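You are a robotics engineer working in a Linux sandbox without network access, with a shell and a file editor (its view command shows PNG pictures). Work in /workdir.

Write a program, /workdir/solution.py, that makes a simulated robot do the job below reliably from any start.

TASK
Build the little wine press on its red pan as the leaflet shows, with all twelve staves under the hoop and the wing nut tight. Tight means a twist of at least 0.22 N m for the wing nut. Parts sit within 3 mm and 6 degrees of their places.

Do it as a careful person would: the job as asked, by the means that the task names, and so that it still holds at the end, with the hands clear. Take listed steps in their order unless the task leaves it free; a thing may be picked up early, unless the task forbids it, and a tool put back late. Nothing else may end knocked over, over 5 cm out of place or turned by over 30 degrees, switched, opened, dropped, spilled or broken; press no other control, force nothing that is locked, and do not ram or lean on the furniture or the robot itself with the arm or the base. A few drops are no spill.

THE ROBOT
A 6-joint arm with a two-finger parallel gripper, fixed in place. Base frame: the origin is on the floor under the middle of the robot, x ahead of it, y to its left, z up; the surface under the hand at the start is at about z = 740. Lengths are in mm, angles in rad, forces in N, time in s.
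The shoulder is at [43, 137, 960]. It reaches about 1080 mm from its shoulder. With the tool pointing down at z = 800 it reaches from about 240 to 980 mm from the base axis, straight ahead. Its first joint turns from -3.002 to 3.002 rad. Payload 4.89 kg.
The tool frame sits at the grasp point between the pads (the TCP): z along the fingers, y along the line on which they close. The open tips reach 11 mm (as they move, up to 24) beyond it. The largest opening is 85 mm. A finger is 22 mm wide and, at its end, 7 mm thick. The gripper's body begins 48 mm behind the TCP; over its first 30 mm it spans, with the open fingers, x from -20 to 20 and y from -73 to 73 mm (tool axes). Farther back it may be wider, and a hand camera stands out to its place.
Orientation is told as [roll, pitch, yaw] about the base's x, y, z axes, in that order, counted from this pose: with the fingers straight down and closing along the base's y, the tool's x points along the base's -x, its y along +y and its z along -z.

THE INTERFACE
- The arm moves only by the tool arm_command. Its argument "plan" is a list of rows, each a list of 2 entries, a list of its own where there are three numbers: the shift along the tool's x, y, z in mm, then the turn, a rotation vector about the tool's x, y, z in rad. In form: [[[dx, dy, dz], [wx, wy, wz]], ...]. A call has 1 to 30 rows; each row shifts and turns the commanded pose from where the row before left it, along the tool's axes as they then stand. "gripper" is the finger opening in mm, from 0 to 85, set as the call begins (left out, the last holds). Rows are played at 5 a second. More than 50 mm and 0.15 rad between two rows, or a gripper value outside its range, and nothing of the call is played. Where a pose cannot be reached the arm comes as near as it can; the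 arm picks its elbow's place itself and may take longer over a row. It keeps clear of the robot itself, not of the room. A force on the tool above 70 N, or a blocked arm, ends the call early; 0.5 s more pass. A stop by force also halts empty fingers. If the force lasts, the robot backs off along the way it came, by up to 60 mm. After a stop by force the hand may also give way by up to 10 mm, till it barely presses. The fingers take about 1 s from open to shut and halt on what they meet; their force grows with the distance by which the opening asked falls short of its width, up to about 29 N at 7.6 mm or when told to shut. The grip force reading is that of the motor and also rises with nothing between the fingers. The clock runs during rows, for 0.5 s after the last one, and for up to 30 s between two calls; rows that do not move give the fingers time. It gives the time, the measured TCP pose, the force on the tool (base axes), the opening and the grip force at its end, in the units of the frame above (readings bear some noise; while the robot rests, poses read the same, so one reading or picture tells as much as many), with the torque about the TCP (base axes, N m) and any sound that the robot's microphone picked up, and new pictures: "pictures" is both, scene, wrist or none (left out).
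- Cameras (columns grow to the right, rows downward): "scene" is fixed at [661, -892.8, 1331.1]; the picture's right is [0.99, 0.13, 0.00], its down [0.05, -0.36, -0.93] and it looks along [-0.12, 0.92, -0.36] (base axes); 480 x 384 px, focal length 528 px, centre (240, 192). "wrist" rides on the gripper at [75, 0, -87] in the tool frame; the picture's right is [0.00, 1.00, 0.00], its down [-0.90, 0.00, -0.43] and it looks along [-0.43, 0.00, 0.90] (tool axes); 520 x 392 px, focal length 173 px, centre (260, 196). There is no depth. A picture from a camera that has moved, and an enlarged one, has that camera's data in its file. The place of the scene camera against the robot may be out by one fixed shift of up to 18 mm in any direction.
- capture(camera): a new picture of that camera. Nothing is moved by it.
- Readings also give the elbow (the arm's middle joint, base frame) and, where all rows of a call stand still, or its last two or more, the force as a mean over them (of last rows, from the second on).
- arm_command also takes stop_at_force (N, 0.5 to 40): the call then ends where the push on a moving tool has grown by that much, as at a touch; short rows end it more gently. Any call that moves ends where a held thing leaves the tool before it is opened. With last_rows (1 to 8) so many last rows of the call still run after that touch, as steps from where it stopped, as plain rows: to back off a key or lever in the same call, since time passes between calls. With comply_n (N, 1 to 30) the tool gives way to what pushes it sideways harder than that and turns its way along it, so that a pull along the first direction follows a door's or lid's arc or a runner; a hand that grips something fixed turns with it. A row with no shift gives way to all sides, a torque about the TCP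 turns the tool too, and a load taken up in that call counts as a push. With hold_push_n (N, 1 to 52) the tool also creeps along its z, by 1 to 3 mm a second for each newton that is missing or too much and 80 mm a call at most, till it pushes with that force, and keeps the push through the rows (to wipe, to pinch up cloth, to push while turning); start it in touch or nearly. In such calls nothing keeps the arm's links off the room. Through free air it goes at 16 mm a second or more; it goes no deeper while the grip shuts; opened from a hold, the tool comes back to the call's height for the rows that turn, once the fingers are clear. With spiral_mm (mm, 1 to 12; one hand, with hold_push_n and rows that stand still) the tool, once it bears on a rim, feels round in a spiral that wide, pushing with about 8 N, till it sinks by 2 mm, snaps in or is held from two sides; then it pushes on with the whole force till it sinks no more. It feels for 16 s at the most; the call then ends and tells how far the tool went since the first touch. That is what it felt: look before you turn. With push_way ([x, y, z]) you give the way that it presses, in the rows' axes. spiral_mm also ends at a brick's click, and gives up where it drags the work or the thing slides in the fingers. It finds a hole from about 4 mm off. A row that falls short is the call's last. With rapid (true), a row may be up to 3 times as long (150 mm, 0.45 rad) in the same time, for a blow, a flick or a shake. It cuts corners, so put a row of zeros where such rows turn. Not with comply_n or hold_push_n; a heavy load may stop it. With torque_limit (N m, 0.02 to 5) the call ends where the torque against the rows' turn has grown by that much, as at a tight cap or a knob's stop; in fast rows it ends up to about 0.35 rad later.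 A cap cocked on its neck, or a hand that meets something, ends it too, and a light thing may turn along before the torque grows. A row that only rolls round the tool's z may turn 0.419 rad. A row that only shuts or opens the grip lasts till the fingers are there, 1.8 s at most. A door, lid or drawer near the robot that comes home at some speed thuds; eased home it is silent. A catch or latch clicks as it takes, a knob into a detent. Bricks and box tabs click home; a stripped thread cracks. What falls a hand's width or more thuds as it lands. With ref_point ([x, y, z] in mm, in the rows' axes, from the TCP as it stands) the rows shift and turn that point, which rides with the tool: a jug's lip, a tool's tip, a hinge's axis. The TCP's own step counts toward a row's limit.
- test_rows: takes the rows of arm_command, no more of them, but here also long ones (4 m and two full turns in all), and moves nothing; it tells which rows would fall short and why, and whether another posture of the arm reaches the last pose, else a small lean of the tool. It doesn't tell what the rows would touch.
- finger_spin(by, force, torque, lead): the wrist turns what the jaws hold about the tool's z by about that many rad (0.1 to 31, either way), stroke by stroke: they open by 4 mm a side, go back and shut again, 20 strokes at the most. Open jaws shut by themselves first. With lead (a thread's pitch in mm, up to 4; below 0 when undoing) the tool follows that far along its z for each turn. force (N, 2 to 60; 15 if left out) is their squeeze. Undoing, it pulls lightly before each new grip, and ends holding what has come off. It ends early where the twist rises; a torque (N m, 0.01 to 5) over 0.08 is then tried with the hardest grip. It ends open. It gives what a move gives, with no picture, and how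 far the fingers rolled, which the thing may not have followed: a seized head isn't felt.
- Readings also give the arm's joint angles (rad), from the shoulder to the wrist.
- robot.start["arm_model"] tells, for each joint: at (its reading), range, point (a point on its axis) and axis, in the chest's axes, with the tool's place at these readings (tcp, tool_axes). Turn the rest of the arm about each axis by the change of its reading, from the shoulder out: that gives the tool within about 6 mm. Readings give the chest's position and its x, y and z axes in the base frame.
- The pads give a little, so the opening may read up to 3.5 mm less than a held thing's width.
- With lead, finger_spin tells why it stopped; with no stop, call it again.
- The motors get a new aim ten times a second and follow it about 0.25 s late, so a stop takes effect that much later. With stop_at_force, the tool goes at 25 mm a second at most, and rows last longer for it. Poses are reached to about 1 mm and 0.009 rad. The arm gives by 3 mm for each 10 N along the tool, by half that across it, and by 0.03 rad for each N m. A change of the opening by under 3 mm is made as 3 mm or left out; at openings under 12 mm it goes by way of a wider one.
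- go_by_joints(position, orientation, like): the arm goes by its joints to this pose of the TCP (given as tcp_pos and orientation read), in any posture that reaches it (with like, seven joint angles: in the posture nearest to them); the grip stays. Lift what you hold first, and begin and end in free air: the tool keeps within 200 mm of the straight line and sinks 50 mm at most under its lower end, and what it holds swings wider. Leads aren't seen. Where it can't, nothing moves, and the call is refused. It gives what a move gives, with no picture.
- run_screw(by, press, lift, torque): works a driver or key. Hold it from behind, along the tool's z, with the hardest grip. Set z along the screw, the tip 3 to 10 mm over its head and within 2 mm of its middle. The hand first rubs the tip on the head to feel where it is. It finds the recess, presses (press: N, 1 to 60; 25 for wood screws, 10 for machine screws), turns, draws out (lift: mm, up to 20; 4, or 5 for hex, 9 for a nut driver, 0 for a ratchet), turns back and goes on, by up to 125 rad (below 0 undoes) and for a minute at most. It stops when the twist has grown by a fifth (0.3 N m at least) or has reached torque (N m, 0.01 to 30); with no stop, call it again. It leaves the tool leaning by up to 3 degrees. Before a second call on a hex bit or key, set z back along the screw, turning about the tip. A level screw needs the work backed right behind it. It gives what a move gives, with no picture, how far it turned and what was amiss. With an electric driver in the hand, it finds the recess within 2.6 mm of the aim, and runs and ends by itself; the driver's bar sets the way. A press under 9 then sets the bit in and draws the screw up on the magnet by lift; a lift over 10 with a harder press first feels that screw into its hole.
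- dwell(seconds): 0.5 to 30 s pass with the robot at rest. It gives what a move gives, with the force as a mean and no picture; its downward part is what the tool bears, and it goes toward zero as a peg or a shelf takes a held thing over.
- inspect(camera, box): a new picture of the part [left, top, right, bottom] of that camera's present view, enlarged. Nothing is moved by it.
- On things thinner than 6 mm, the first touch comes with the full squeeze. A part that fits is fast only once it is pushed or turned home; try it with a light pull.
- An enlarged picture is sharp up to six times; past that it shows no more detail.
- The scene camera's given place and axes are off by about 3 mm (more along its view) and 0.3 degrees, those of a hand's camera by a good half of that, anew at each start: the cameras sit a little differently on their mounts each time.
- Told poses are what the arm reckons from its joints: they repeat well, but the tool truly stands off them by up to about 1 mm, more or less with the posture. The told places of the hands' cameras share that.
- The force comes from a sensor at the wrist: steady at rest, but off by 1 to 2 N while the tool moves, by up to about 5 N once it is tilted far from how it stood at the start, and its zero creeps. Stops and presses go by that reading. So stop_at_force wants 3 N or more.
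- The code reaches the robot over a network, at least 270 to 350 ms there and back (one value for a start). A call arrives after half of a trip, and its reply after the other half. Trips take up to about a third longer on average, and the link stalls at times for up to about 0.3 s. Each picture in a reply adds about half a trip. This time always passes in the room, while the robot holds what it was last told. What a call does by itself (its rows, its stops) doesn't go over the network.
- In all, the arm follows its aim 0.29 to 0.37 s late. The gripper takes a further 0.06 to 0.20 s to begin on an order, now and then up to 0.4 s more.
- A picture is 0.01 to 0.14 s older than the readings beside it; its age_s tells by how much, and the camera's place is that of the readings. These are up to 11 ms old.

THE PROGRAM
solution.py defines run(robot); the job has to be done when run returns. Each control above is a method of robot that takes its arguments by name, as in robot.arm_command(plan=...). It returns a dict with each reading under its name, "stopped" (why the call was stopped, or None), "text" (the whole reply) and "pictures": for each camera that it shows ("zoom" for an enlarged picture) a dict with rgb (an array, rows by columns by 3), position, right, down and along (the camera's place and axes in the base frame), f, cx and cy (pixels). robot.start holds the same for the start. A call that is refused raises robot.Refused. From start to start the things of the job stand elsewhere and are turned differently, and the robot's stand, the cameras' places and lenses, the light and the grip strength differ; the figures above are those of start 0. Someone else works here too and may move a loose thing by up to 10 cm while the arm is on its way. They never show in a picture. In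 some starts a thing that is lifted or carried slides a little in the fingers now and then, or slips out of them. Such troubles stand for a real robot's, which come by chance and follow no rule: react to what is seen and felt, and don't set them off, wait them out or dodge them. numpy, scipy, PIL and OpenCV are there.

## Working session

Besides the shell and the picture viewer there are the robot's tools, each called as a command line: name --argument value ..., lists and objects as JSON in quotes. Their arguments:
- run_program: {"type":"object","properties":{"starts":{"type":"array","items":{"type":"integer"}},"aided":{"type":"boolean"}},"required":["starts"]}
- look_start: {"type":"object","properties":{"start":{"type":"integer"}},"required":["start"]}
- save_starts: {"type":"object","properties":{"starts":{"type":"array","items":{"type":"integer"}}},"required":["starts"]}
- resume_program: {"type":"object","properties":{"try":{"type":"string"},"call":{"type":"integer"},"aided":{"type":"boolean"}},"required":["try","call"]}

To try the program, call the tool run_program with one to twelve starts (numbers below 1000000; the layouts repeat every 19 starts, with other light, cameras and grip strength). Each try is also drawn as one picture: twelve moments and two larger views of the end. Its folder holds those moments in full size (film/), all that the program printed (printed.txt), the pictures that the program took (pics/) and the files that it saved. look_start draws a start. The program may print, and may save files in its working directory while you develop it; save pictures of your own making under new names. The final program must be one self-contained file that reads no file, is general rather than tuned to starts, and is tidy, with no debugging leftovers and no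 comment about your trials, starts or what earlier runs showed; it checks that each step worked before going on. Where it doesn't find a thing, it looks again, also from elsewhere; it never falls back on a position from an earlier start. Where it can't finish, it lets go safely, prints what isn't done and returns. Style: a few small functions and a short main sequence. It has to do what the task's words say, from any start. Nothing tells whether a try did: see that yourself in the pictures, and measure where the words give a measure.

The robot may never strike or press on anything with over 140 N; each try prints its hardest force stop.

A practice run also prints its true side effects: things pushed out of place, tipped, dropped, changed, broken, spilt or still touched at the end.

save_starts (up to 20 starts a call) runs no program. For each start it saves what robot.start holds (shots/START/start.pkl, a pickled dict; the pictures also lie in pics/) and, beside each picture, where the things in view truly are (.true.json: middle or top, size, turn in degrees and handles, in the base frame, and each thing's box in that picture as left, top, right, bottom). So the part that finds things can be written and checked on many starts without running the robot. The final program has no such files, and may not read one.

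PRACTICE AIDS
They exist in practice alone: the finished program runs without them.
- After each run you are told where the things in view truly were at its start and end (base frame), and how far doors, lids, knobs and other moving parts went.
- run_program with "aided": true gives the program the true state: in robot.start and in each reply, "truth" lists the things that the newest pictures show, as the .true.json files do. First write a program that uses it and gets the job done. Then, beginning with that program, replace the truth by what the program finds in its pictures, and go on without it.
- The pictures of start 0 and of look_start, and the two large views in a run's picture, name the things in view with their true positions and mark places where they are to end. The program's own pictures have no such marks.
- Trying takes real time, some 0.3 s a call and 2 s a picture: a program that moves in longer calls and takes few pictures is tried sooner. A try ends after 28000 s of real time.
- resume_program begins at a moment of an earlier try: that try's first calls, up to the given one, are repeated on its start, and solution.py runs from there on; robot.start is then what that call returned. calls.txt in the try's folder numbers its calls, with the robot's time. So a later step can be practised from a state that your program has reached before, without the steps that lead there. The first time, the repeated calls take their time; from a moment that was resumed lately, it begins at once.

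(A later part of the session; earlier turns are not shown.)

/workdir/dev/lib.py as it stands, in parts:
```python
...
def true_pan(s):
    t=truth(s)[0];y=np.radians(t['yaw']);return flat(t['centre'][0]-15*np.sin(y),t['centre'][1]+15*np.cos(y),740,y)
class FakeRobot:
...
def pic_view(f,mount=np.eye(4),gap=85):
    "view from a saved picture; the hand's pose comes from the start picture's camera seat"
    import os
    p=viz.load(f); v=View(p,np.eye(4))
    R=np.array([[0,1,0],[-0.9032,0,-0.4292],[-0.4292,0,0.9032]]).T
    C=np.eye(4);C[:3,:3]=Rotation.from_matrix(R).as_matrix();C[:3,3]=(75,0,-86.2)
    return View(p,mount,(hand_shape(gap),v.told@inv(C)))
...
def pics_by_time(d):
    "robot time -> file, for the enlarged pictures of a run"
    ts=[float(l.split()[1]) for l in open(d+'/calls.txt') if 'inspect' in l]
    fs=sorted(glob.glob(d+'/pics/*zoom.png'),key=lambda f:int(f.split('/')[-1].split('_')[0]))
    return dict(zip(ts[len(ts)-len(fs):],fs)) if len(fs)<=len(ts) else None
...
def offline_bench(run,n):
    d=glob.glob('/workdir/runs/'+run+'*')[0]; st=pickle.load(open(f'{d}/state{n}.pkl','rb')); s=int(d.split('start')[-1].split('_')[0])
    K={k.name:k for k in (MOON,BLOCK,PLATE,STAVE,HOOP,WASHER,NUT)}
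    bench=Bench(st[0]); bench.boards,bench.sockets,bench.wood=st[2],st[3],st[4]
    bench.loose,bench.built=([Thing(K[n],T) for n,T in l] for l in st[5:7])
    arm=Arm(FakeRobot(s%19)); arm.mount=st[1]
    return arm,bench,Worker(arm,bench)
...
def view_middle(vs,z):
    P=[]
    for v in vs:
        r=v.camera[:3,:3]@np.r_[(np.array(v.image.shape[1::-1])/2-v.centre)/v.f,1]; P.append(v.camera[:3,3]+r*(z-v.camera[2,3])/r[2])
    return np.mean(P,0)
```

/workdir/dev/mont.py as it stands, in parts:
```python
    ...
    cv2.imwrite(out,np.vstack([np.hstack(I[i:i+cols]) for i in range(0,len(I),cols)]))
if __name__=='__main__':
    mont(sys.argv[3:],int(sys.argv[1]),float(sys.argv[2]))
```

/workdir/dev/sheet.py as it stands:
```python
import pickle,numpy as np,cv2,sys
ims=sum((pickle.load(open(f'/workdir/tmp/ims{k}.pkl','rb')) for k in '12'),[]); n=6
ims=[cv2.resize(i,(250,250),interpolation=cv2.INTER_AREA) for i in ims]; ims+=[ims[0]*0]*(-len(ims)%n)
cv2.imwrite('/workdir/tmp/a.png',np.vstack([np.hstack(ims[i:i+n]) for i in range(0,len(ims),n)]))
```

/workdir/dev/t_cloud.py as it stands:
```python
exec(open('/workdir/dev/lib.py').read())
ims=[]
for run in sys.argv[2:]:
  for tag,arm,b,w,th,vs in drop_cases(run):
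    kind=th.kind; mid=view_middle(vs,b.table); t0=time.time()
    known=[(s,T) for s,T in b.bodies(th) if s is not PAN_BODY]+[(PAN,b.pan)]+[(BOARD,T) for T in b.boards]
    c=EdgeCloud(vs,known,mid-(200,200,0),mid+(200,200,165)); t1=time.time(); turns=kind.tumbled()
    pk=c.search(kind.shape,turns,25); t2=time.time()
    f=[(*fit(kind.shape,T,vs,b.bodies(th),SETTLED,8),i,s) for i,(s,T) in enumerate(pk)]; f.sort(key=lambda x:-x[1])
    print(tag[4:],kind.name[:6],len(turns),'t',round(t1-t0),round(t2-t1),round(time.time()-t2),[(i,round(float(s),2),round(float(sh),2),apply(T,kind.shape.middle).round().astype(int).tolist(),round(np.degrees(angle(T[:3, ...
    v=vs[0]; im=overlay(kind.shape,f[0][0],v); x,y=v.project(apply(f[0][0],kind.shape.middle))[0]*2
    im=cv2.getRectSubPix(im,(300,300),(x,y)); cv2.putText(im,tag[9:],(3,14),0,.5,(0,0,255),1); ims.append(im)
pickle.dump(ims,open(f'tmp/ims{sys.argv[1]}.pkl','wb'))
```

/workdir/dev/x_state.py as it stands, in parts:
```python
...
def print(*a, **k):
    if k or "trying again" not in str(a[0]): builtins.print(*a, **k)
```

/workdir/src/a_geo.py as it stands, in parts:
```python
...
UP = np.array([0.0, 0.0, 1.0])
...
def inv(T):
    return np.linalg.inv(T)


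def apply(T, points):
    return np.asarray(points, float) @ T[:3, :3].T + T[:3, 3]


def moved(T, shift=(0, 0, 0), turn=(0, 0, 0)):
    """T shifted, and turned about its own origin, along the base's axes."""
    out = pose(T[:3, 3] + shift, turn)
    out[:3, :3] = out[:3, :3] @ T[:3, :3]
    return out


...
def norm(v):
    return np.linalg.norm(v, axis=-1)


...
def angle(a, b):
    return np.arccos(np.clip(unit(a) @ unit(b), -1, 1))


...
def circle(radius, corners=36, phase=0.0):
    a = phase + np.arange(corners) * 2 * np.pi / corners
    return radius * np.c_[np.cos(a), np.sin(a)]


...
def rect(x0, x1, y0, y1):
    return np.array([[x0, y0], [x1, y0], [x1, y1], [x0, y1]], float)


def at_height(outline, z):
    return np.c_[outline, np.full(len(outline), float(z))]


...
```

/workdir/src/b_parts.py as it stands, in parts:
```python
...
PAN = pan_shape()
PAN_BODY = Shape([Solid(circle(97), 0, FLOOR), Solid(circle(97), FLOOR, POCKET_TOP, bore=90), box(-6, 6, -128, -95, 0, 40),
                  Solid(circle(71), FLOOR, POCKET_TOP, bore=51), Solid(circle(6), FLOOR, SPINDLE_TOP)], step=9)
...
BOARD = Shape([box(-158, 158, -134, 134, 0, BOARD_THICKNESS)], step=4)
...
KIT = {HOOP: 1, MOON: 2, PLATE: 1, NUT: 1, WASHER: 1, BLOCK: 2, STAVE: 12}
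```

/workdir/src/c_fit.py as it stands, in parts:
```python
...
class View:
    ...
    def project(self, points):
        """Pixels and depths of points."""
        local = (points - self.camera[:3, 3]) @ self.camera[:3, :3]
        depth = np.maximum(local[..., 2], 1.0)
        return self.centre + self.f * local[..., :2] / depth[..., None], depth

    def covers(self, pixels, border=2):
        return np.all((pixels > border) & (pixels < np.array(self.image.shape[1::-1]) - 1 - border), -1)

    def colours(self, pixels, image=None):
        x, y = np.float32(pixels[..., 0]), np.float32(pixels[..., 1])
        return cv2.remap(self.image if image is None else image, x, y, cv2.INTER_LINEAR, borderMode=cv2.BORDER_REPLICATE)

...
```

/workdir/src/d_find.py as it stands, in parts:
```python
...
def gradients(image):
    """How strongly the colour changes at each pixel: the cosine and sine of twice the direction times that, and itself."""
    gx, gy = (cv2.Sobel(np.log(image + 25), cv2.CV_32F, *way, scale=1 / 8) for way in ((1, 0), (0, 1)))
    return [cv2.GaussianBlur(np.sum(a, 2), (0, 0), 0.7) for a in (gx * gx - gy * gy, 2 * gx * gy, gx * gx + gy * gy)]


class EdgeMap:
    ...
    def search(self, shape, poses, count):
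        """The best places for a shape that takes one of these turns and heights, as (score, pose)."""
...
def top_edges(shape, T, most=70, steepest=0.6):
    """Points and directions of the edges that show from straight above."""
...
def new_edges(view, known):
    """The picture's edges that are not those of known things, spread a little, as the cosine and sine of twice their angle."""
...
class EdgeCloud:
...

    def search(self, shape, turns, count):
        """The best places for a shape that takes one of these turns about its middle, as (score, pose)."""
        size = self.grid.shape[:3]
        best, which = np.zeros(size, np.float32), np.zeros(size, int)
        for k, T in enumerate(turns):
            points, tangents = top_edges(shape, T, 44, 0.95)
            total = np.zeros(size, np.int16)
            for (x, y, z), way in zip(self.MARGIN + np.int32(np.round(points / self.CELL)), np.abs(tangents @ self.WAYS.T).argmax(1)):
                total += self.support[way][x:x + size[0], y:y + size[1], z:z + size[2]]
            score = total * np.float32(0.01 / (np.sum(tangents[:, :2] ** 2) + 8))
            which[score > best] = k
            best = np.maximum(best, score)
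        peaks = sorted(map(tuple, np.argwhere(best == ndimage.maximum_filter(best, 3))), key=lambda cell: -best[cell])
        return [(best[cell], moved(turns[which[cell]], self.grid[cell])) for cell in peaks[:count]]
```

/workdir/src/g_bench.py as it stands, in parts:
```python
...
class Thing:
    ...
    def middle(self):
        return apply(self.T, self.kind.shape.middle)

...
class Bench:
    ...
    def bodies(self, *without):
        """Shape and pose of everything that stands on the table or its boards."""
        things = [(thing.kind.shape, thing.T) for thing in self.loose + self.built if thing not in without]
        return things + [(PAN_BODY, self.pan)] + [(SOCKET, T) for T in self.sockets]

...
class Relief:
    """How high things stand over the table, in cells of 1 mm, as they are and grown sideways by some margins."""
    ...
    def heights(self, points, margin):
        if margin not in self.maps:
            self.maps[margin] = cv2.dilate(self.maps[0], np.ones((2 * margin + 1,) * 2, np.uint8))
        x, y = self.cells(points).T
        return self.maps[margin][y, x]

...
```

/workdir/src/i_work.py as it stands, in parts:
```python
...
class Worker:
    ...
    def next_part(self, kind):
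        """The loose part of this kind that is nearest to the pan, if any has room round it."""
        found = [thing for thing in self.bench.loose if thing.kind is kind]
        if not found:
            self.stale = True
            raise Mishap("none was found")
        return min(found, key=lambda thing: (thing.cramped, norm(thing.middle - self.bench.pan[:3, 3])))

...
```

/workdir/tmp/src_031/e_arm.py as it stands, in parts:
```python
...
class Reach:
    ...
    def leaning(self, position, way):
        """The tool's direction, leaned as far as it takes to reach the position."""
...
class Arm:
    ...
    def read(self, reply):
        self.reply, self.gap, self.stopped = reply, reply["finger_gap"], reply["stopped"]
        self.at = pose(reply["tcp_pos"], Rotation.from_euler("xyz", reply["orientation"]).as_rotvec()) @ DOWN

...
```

```bash
cd /workdir; cat >> dev/lib.py <<'EOF'
def tool_of(v):
    R=np.array([[0,1,0],[-0.9032,0,-0.4292],[-0.4292,0,0.9032]]).T
    C=np.eye(4);C[:3,:3]=Rotation.from_matrix(R).as_matrix();C[:3,3]=(75,0,-86.2)
    return v.told@inv(C)
def drop_cases(run):
    "for each drop of a run: (tag, arm, bench, worker, thing, wide views); the thing is where the hand lost it"
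    d=glob.glob('/workdir/runs/'+run+'*')[0]; L=open(d+'/log.txt').read().splitlines(); m=pics_by_time(d); ts=sorted(m)
    for i,l in enumerate(L):
        if 'dropped on purpose' in l or 'slipped' in l:
            t=int(l.split()[0]); c=next((x for x in L[i:i+5] if 'candidates' in x),None)
            if not c or 'seen' not in L[i+1]: continue
            tc=int(c.split()[0]); arm,b,w=offline_bench(run,10000+t); name=' '.join(L[i+1].split()[2:4])
            kind=[k for k in KIT if name.startswith(k.name)][0]
            vs=[pic_view(m[x],arm.mount) for x in ts if t<x<=tc+1]
            th=w.next_part(kind); th.T=moved(th.T,apply(tool_of(vs[0]),(80,-40,150))-th.middle)
            yield f'{run}_{t}',arm,b,w,th,vs[1:]
EOF
cat > dev/t_cases.py <<'EOF'
exec(open('/workdir/dev/lib.py').read())
ims=[]
for run in sys.argv[1:]:
  for tag,arm,b,w,th,vs in drop_cases(run):
    v=vs[0]; mid=np.r_[th.middle[:2],b.table]; im=np.uint8(np.clip(v.image[...,::-1]*1.1,0,255)).copy()
    for p in v.project(mid+at_height(circle(150,90),0))[0]: cv2.circle(im,np.int32(p),1,(0,255,0),-1)
    cv2.putText(im,tag[9:]+th.kind.name[:9],(3,24),0,.8,(0,0,255),2); ims.append(cv2.resize(im,(312,235),interpolation=cv2.INTER_AREA)); print(tag,len(vs),round(v.f),th.middle.round())
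n=5; ims+=[ims[0]*0]*(-len(ims)%n)
cv2.imwrite('/workdir/tmp/a.png',np.vstack([np.hstack(ims[i:i+n]) for i in range(0,len(ims),n)]))
EOF
python3 dev/t_cases.py 034_start114 034_start115 034_start119 034_start120 034_start123 034_start125 031_start119 031_start120 | tail -3
```

```text
034_start123_132 4 364 [634. -36. 917.]
034_start125_129 4 327 [ 271. -615.  822.]
034_start125_220 4 334 [ 367. -542.  878.]Traceback (most recent call last):
  File "/workdir/dev/t_cases.py", line 4, in <module>
    for tag,arm,b,w,th,vs in drop_cases(run):
                             ~~~~~~~~~~^^^^^
  File "<string>", line 87, in drop_cases
  File "<string>", line 48, in offline_bench
FileNotFoundError: [Errno 2] No such file or directory: '/workdir/runs/031_start119/state10706.pkl'
```

View /workdir/tmp/a.png

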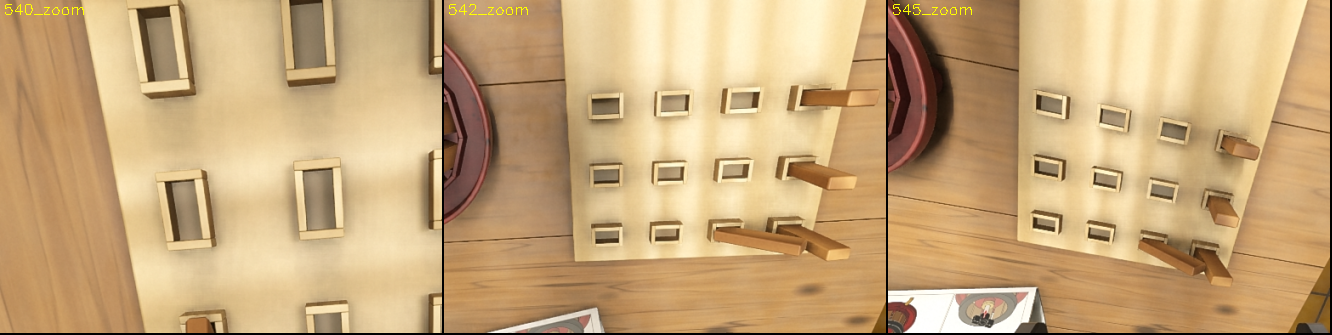

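```bash
cd /workdir; python3 dev/t_cases.py 034_start114 034_start115 034_start119 034_start120 034_start123 034_start125 | tail -30
```

```text
034_start114_157 4 340 [499. 352. 874.]
034_start114_257 4 359 [536. 432. 919.]
034_start115_126 4 329 [ 203. -658.  826.]
034_start115_211 4 335 [ 401. -535.  904.]
034_start119_128 4 345 [583. 385. 917.]
034_start119_228 4 340 [719.  34. 829.]
034_start119_315 4 391 [397. 479. 864.]
034_start119_393 4 426 [215. 553. 820.]
034_start119_512 4 329 [775. 276. 839.]
034_start119_590 4 342 [536. 369. 943.]
034_start119_801 4 362 [554. 465. 913.]
034_start119_1138 4 448 [435. 632. 857.]
034_start119_2634 4 449 [319. 621. 827.]
034_start119_2760 4 343 [562. 375. 897.]
034_start120_125 4 448 [ 644. -235.  915.]
034_start123_132 4 364 [634. -36. 917.]
034_start125_129 4 327 [ 271. -615.  822.]
034_start125_220 4 334 [ 367. -542.  878.]
```

View /workdir/tmp/a.png

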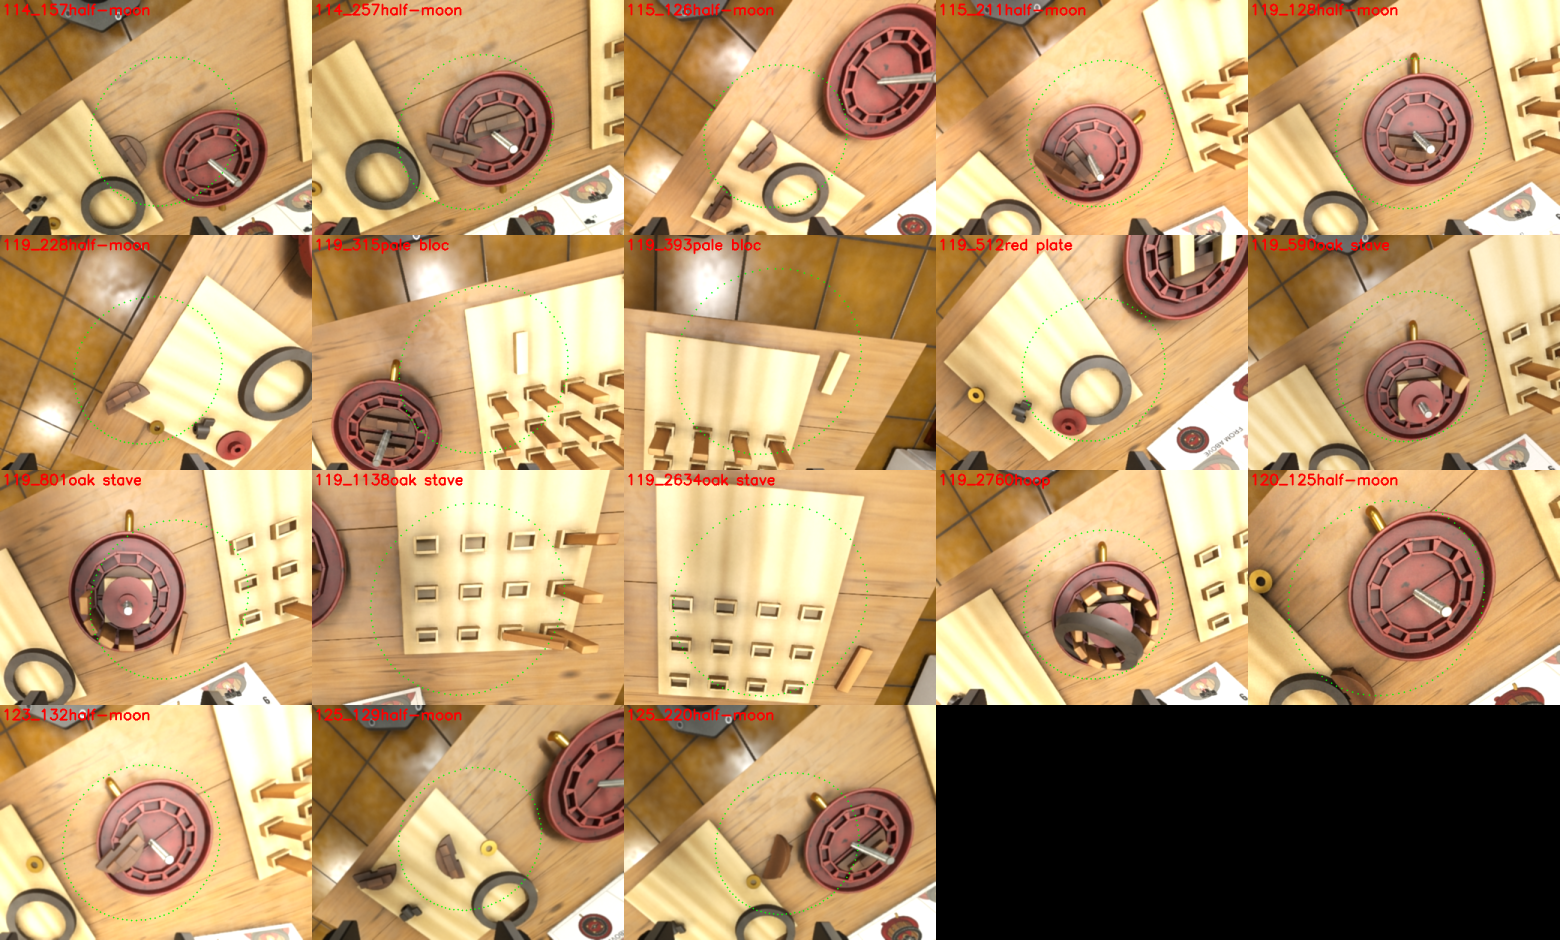

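```bash
cd /workdir; python3 - <<'EOF'
s=open('src/d_find.py').read()
i=s.index('    def search(self, shape, turns, count):\n        """The best places for a shape that takes one of these turns about')
s=s[:i]+'''    def search(self, shape, turns, count, ground):
        """The best places for a shape that takes one of these turns about its middle and rests on the ground, as (score, pose)."""
        size, levels = self.grid.shape[:3], np.float32(self.grid[0, 0, :, 2])
        ground = np.pad(ground(self.grid[:, :, 0].reshape(-1, 3)).reshape(size[:2]), self.MARGIN, "edge")
        best, which = np.zeros(size, np.float32), np.zeros(size, int)
        for k, T in enumerate(turns):
            points, tangents = top_edges(shape, T, 44, 0.95)
            total = np.zeros(size, np.int16)
            for (x, y, z), way in zip(self.MARGIN + np.int32(np.round(points / self.CELL)), np.abs(tangents @ self.WAYS.T).argmax(1)):
                total += self.support[way][x:x + size[0], y:y + size[1], z:z + size[2]]
            body = apply(T, shape.points[::len(shape.points) // 50 + 1])
            cells = self.MARGIN + np.int32(np.round(body[:, :2] / self.CELL))
            touch = np.max([ground[x:x + size[0], y:y + size[1]] - z for (x, y), z in zip(cells, np.float32(body[:, 2]))], 0)
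            over = levels - touch[..., None]
            score = total * np.float32(0.01 / (np.sum(tangents[:, :2] ** 2) + 8)) * ((over < 8) & (over > -18) & (levels + body[:, 2].min() > levels[0] - 5))
            which[score > best] = k
            best = np.maximum(best, score)
        peaks = sorted(map(tuple, np.argwhere(best == ndimage.maximum_filter(best, 3))), key=lambda cell: -best[cell])
        return [(best[cell], moved(turns[which[cell]], self.grid[cell])) for cell in peaks[:count]]
'''
open('src/d_find.py','w').write(s)
s=open('dev/t_cloud.py').read()
s=s.replace("mid=view_middle(vs,b.table)","mid=np.r_[th.middle[:2],b.table]; R=Relief(b,th)").replace("c.search(kind.shape,turns,25)","c.search(kind.shape,turns,25,lambda p:R.heights(p,0))")
open('dev/t_cloud.py','w').write(s)
EOF
(OMP_NUM_THREADS=1 python3 dev/t_cloud.py 1 034_start114 034_start115 034_start120 034_start123 034_start125 > tmp/c1.txt 2>&1 &  OMP_NUM_THREADS=1 python3 dev/t_cloud.py 2 034_start119 > tmp/c2.txt 2>&1; wait); cat tmp/c1.txt tmp/c2.txt; python3 dev/sheet.py
```

```text
start114_157 half-m 6291 t 1 53 2 [(21, 0.56, 0.33, [545, 506, 789], 106), (9, 0.65, 0.31, [681, 277, 762], 141)] 0.68 0.55
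start114_257 half-m 6291 t 1 53 3 [(18, 0.58, 0.64, [558, 386, 788], 179), (21, 0.57, 0.32, [566, 603, 749], 135)] 0.81 0.56
start115_126 half-m 6291 t 1 52 2 [(13, 0.65, 0.4, [299, -550, 780], 138), (12, 0.65, 0.35, [228, -795, 757], 148)] 0.69 0.62
start115_211 half-m 6291 t 1 51 2 [(11, 0.57, 0.63, [317, -577, 804], 129), (4, 0.6, 0.35, [573, -584, 772], 65)] 0.63 0.53
start120_125 half-m 6291 t 1 54 2 [(18, 0.67, 0.36, [770, -65, 776], 67), (12, 0.68, 0.33, [765, -82, 781], 116)] 0.72 0.65
start123_132 half-m 6291 t 1 56 3 [(22, 0.58, 0.28, [761, 116, 785], 114), (10, 0.59, 0.26, [803, 98, 744], 138)] 0.63 0.57
start125_129 half-m 6291 t 1 58 2 [(6, 0.67, 0.58, [221, -633, 746], 165), (2, 0.68, 0.29, [391, -494, 790], 136)] 0.69 0.63
start125_220 half-m 6291 t 1 51 2 [(9, 0.66, 0.29, [537, -537, 796], 102), (23, 0.61, 0.28, [544, -509, 797], 97)] 0.73 0.6
start119_128 half-m 6291 t 1 50 3 [(23, 0.56, 0.32, [613, 440, 794], 105), (19, 0.57, 0.31, [578, 562, 756], 105)] 0.68 0.55
start119_228 half-m 6291 t 1 50 2 [(4, 0.54, 0.57, [731, -21, 746], 163), (10, 0.52, 0.29, [557, 194, 774], 92)] 0.63 0.5
start119_315 pale b 176 t 1 1 2 [(1, 0.81, 0.82, [323, 495, 757], 88), (20, 0.58, 0.44, [480, 351, 782], 84)] 0.81 0.56
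start119_393 pale b 176 t 1 2 1 [(0, 0.74, 0.87, [130, 613, 748], 91), (8, 0.59, 0.56, [166, 704, 741], 34)] 0.74 0.55
start119_512 red pl 90 t 1 1 2 [(3, 0.88, 0.36, [644, 437, 779], 106), (18, 0.73, 0.35, [626, 456, 777], 106)] 0.92 0.71
start119_590 oak st 777 t 1 5 2 [(12, 0.66, 0.47, [693, 424, 749], 71), (16, 0.65, 0.47, [649, 501, 741], 93)] 0.87 0.64
start119_801 oak st 777 t 1 5 2 [(6, 0.72, 0.59, [620, 639, 740], 91), (10, 0.7, 0.52, [554, 629, 748], 91)] 0.92 0.65
start119_1138 oak st 777 t 1 5 1 [(21, 0.75, 0.53, [608, 484, 744], 82), (19, 0.76, 0.52, [597, 567, 764], 94)] 0.9 0.74
start119_2634 oak st 777 t 1 5 2 [(12, 0.73, 0.53, [499, 662, 762], 91), (18, 0.71, 0.41, [500, 650, 783], 70)] 0.82 0.69
start119_2760 hoop 648 t 1 7 3 [(17, 0.56, 0.4, [665, 419, 808], 110), (13, 0.57, 0.37, [592, 498, 802], 109)] 0.65 0.55
```

```bash
cd /workdir; cat > dev/t_field.py <<'EOF'
exec(open('/workdir/dev/lib.py').read())
ims=[]
for tag,arm,b,w,th,vs in drop_cases(sys.argv[1]):
    if tag.split('_')[-1] not in sys.argv[2:]: continue
    known=[(s,T) for s,T in b.bodies(th) if s is not PAN_BODY]+[(PAN,b.pan)]+[(BOARD,T) for T in b.boards]
    v=vs[0]; f=new_edges(v,known); z=f[...,0]+1j*f[...,1]
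    hsv=np.dstack([(np.angle(z)%(2*np.pi))*90/np.pi,np.full(z.shape,255),np.clip(np.abs(z)*255,0,255)])
    ims.append(np.vstack([np.uint8(np.clip(v.image[...,::-1],0,255)),cv2.cvtColor(np.uint8(hsv),cv2.COLOR_HSV2BGR)]))
cv2.imwrite('tmp/a.png',np.hstack(ims))
EOF
python3 dev/t_field.py 034_start119 801 1138 2760
```

```text
(no output)
```

View /workdir/tmp/a.png

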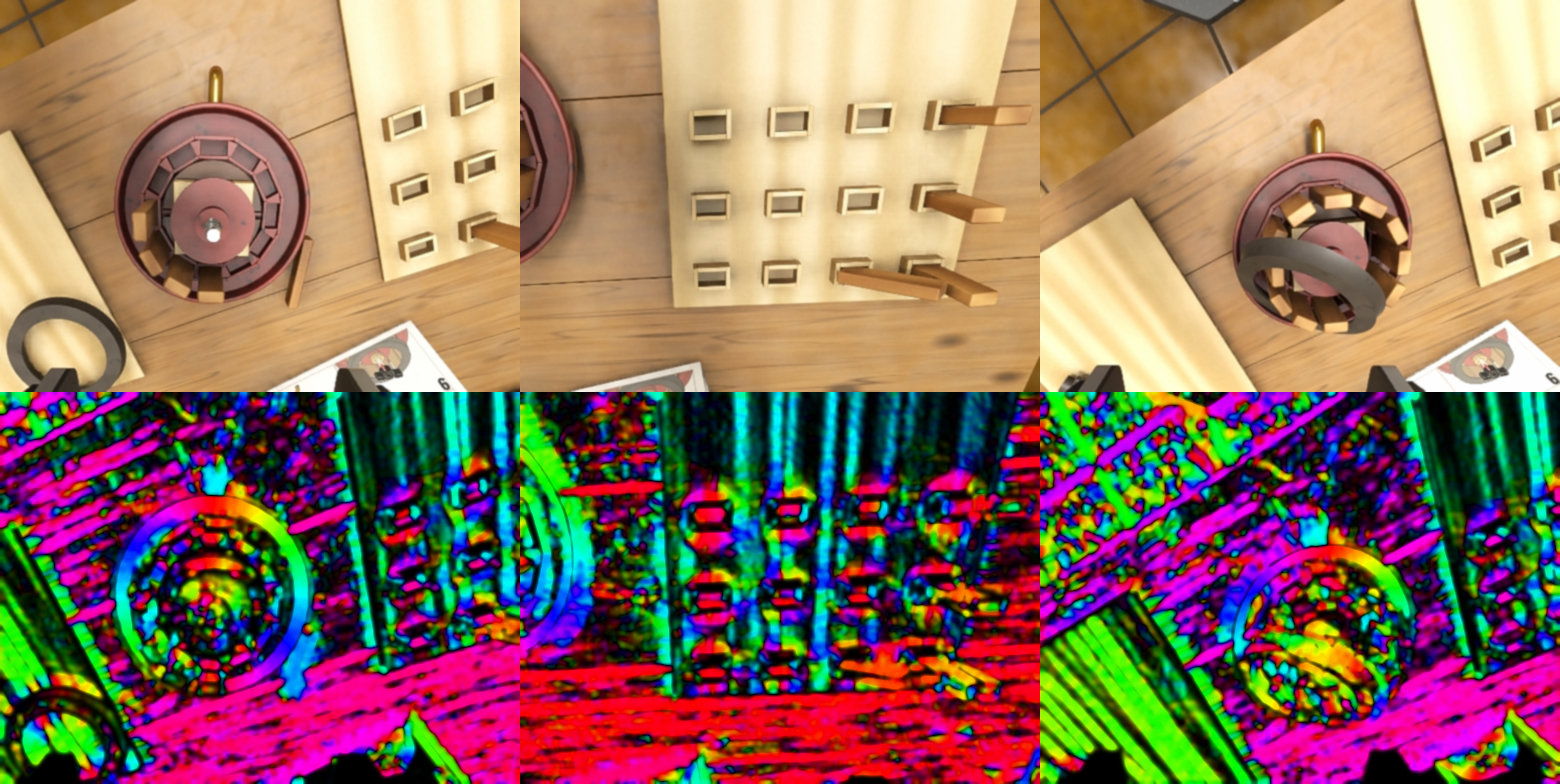

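```bash
cd /workdir; cat > dev/t_field.py <<'EOF'
exec(open('/workdir/dev/lib.py').read())
def layer(views,grid,z,k=1.5,floor=0.02):
    points=np.dstack([grid,np.full(grid.shape[:2],z)]); total,count=0.,0.
    for view in views:
        pixels=view.project(points)[0]
        seen=view.covers(pixels)&(view.colours(pixels,view.open)>0.5)
        cos,sin,power=gradients(view.colours(pixels))
        strongest=cv2.dilate(power,np.ones((3,3)))
        total=total+seen*(cos+1j*sin)/(0.3*power+0.7*strongest+floor**2); count=count+seen
    return np.complex64(total/np.maximum(count,0.75*len(views)))
ims=[]
for run in sys.argv[2:]:
  for tag,arm,b,w,th,vs in drop_cases(run):
    mid=th.middle[:2]; R=Relief(b,th); x,y=(np.arange(a-200,a+200,1.5) for a in mid); grid=np.stack(np.meshgrid(x,y),-1); t0=time.time()
    H=R.heights(grid.reshape(-1,2),3).reshape(grid.shape[:2]); zs=b.table+np.arange(4,160,3.)
    L=np.array([layer(vs,grid,z,floor=float(sys.argv[1]))*(z>H+3) for z in zs]); A=np.abs(L); best=A.max(0); zi=A.argmax(0)
    hsv=np.dstack([zi*170/len(zs),np.full(zi.shape,255),np.clip((best-0.3)/0.45,0,1)*255]); im=cv2.cvtColor(np.uint8(hsv),cv2.COLOR_HSV2BGR)
    cv2.putText(im,tag[9:]+th.kind.name[:9],(3,14),0,.5,(255,255,255),1); ims.append(im)
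print(time.time()-t0)
n=5; ims+=[ims[0]*0]*(-len(ims)%n)
cv2.imwrite('/workdir/tmp/a.png',np.vstack([np.hstack(ims[i:i+n]) for i in range(0,len(ims),n)]))
EOF
python3 dev/t_field.py 0.04 034_start114 034_start115 034_start119 034_start120 034_start123 034_start125
```

```text
2.5385031700134277
```

View /workdir/tmp/a.png

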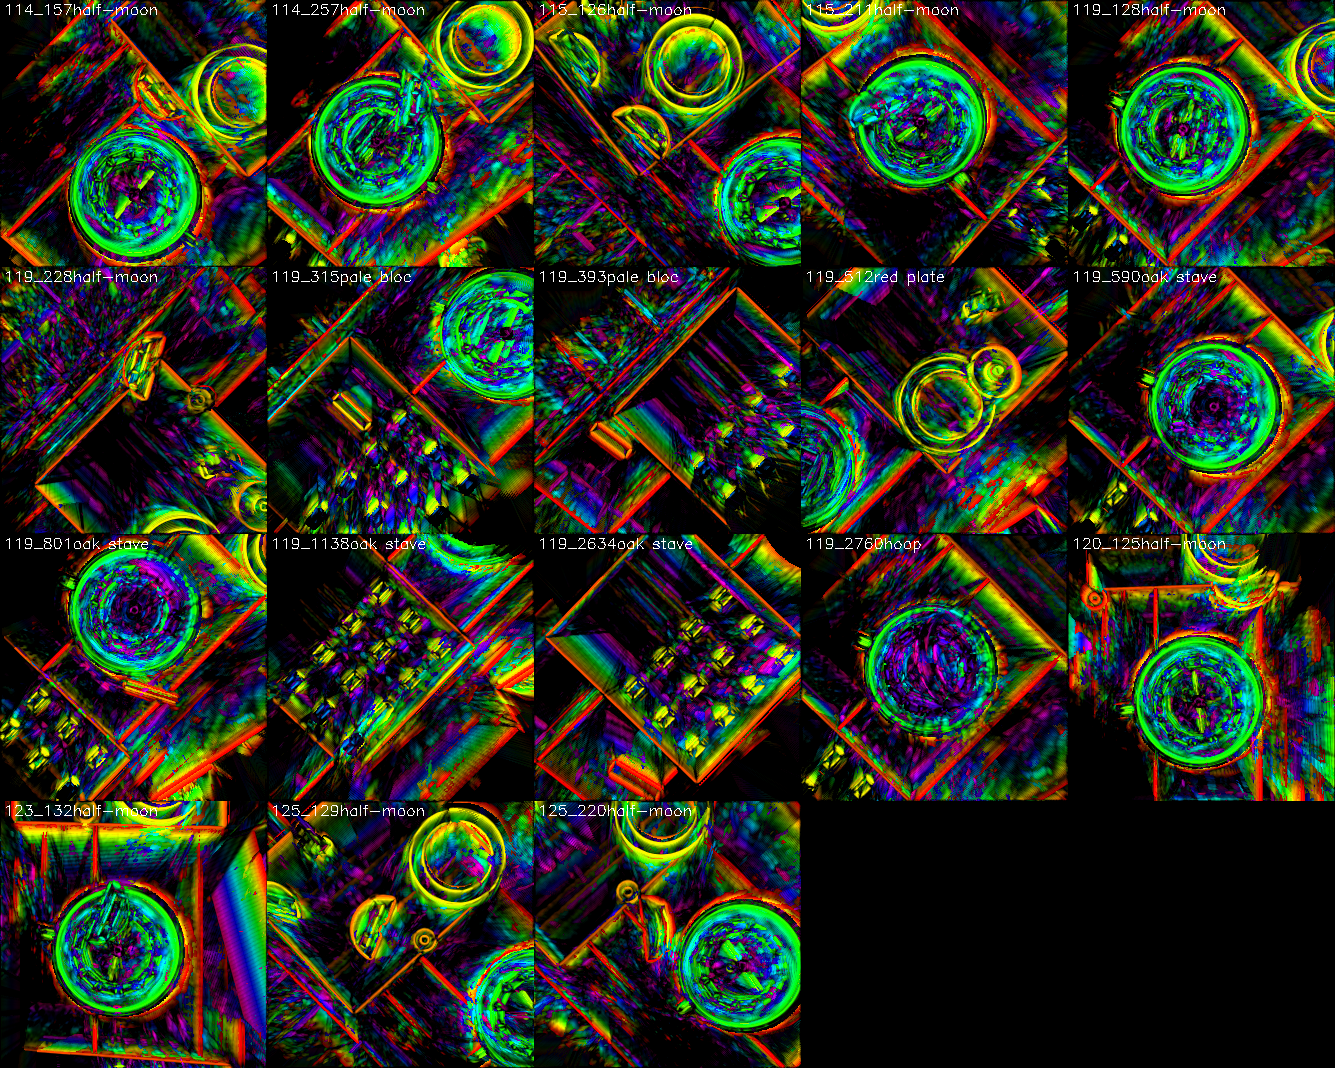

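```bash
cd /workdir; cat > dev/t_field.py <<'EOF'
exec(open('/workdir/dev/lib.py').read())
def cloud(views,low,size,zs,cell,floor):
    corners=np.float32(rect(0,size[0],0,size[1])); L=[]; W=[]
    for z in zs:
        warps=[cv2.getPerspectiveTransform(corners,np.float32(v.project(at_height(low+cell*corners,z))[0])) for v in views]; total,count=0.,0.
        for v,H in zip(views,warps):
            flat_=lambda im,**k:cv2.warpPerspective(im,H,size,flags=cv2.INTER_LINEAR|cv2.WARP_INVERSE_MAP,**k)
            seen=cv2.erode(flat_(v.open),np.ones((3,3)))>0.9
            cos,sin,power=gradients(flat_(v.image,borderMode=cv2.BORDER_REPLICATE))
            total=total+seen*(cos+1j*sin)/(0.3*power+0.7*cv2.dilate(power,np.ones((3,3)))+floor**2); count=count+seen
        L.append(np.complex64(total/np.maximum(count,0.75*len(views)))); W.append(warps)
    L=np.array(L); A=np.abs(L); wins=np.zeros_like(A)
    for v,warps in zip(views,zip(*W)):
        best=np.max([cv2.warpPerspective(a,H,v.open.shape[::-1]) for a,H in zip(A,warps)],0)
        wins+=[np.minimum(1,a/(1e-3+cv2.warpPerspective(best,H,size,flags=cv2.INTER_LINEAR|cv2.WARP_INVERSE_MAP)))**4 for a,H in zip(A,warps)]
    return L*wins/len(views)
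if __name__=='__main__':
 ims=[]
 for run in sys.argv[2:]:
  for tag,arm,b,w,th,vs in drop_cases(run):
    mid=th.middle[:2]; R=Relief(b,th); x,y=(np.arange(a-200,a+200,1.5) for a in mid); grid=np.stack(np.meshgrid(x,y),-1); t0=time.time()
    H=R.heights(grid.reshape(-1,2),3).reshape(grid.shape[:2]); zs=b.table+np.arange(-3,160,3.)
    L=cloud(vs,mid-200,grid.shape[1::-1],zs,1.5,float(sys.argv[1]))*(zs[:,None,None]>H+3); A=np.abs(L); best=A.max(0); zi=A.argmax(0)
    hsv=np.dstack([zi*170/len(zs),np.full(zi.shape,255),np.clip((best-0.15)/0.45,0,1)*255]); im=cv2.cvtColor(np.uint8(hsv),cv2.COLOR_HSV2BGR)
    cv2.putText(im,tag[9:]+th.kind.name[:9],(3,14),0,.5,(255,255,255),1); ims.append(im)
 print(time.time()-t0)
 n=5; ims+=[ims[0]*0]*(-len(ims)%n)
 cv2.imwrite('/workdir/tmp/a.png',np.vstack([np.hstack(ims[i:i+n]) for i in range(0,len(ims),n)]))
EOF
python3 dev/t_field.py 0.04 034_start114 034_start115 034_start119 034_start120 034_start123 034_start125
```

```text
2.3660454750061035
```

View /workdir/tmp/a.png

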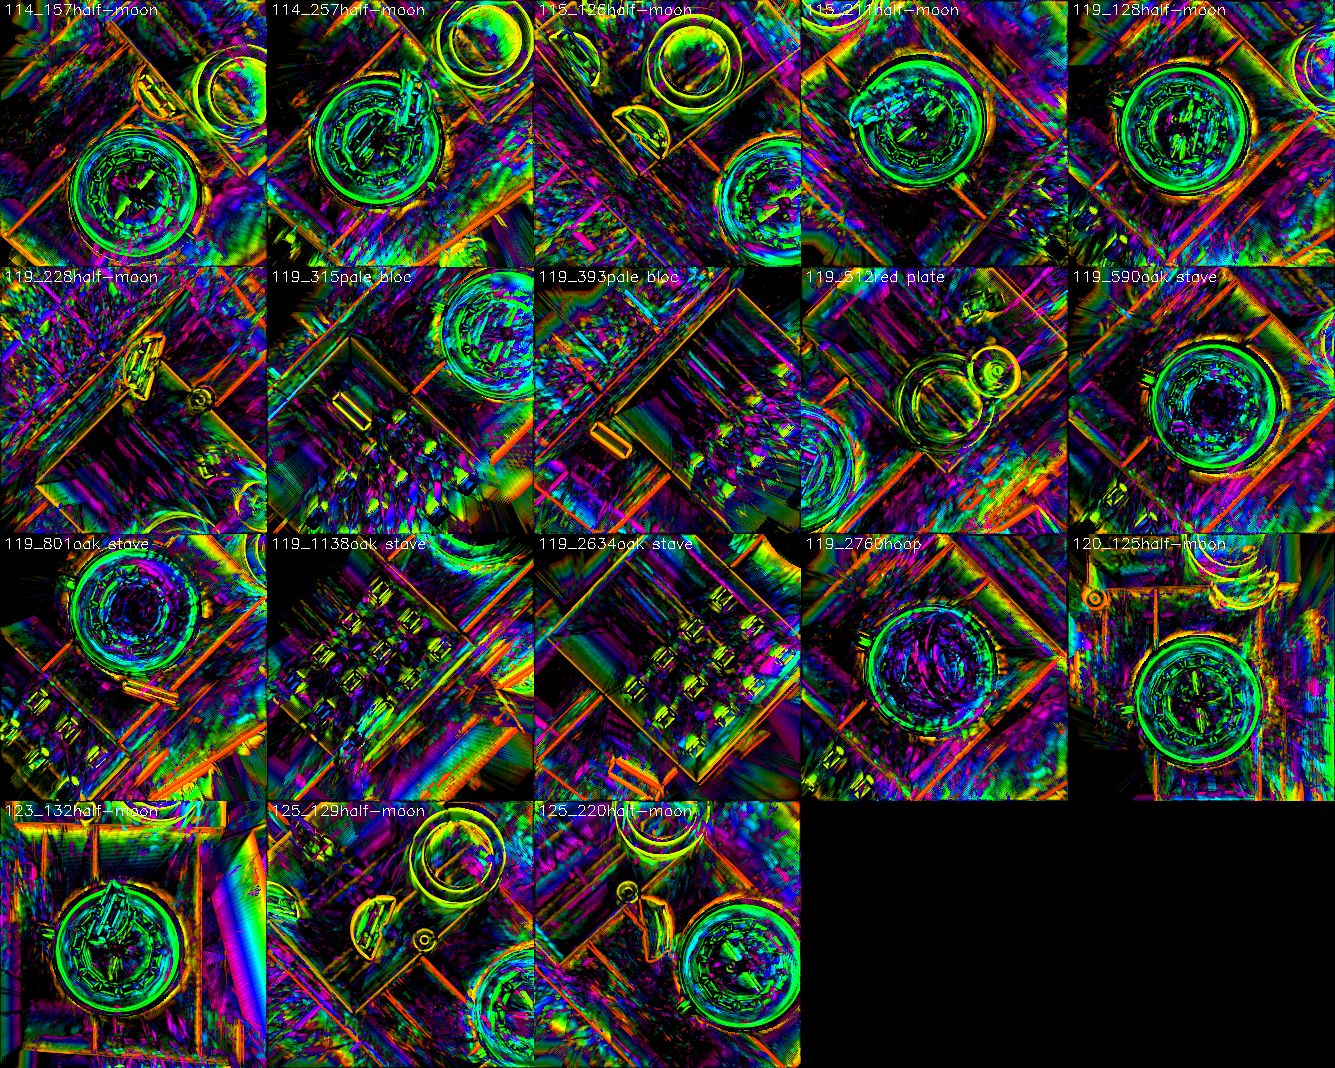

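```bash
cd /workdir; grep -n -B4 "did not get" runs/034_start119/log.txt | cut -c1-190 | head -40; python3 - <<'EOF'
exec(open('/workdir/dev/lib.py').read())
arm,b,w=offline_bench('034_start119',0); r=arm.reach
print(r.shoulder,r.upper,r.fore,r.offset,r.wrist,r.tool)
for z in (800,900,1040,1100):
    print(z,[(R,round(np.degrees(angle(r.leaning(np.r_[r.shoulder[:2]+(R,0),z],-UP),-UP)))) for R in (250,300,750,800,850,900,950,1000,1050)])
for s in range(19):
    t=true_pan(s); sh=FakeRobot(s).start['arm_model']['point'][0]; print(round(norm(t[:2,3]-sh[:2])),round(np.degrees(np.arctan2(t[1,3]-sh[1],t[0,3]-sh[0]))),end='; ')
EOF
```

```text
460-hoop [0.17, 0.08]
461-wing nut [0.76, 0.26]
462-brass washer [0.8, 0.23]
463-2869 seen hoop 0.16 [1.8, -2.7, -5.0, 2.7, -1.5, -0.7]
464:2873 MISHAP the arm did not get there (None)
465-2876 seen hoop 0.18 [1.4, -2.1, -4.9, 2.8, -1.5, -1.0]
466:2879 MISHAP the arm did not get there (None)
--
513-hoop [0.13, 0.06]
514-wing nut [0.76, 0.3]
515-brass washer [0.77, 0.2]
516-3372 seen hoop 0.1 [0.3, -2.3, -3.3, 3.4, -5.7, -0.6]
517:3375 MISHAP the arm did not get there (None)
518-3379 seen hoop 0.1 [-0.0, -2.1, -3.4, 3.4, -5.6, -1.6]
519:3382 MISHAP the arm did not get there (None)
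520-3385 seen hoop 0.09 [1.8, 0.1, -3.1, 3.6, -5.5, -6.2]
521:3388 MISHAP the arm did not get there (None)
522-3392 seen hoop 0.09 [5.0, 3.2, -2.6, 3.3, -5.7, 1.5]
523:3395 MISHAP the arm did not get there (None)
[5.99e+01 1.00e-01 9.60e+02] 424.95190579424394 392.0349107511834 134.02876 99.94895999999997 242.051
800 [(250, 0), (300, 0), (750, 0), (800, 0), (850, 0), (900, 0), (950, 9), (1000, 22), (1050, 41)]
900 [(250, 0), (300, 0), (750, 0), (800, 0), (850, 0), (900, 1), (950, 12), (1000, 25), (1050, 41)]
1040 [(250, 0), (300, 0), (750, 0), (800, 0), (850, 0), (900, 10), (950, 21), (1000, 33), (1050, 46)]
1100 [(250, 0), (300, 0), (750, 0), (800, 0), (850, 6), (900, 15), (950, 26), (1000, 38), (1050, 46)]
626 45; 638 -60; 572 -15; 670 45; 504 -66; 622 37; 609 -18; 634 46; 616 48; 550 -1; 665 -14; 650 -50; 590 -21; 645 -27; 608 34; 623 -7; 679 47; 571 53; 571 -61; 
```

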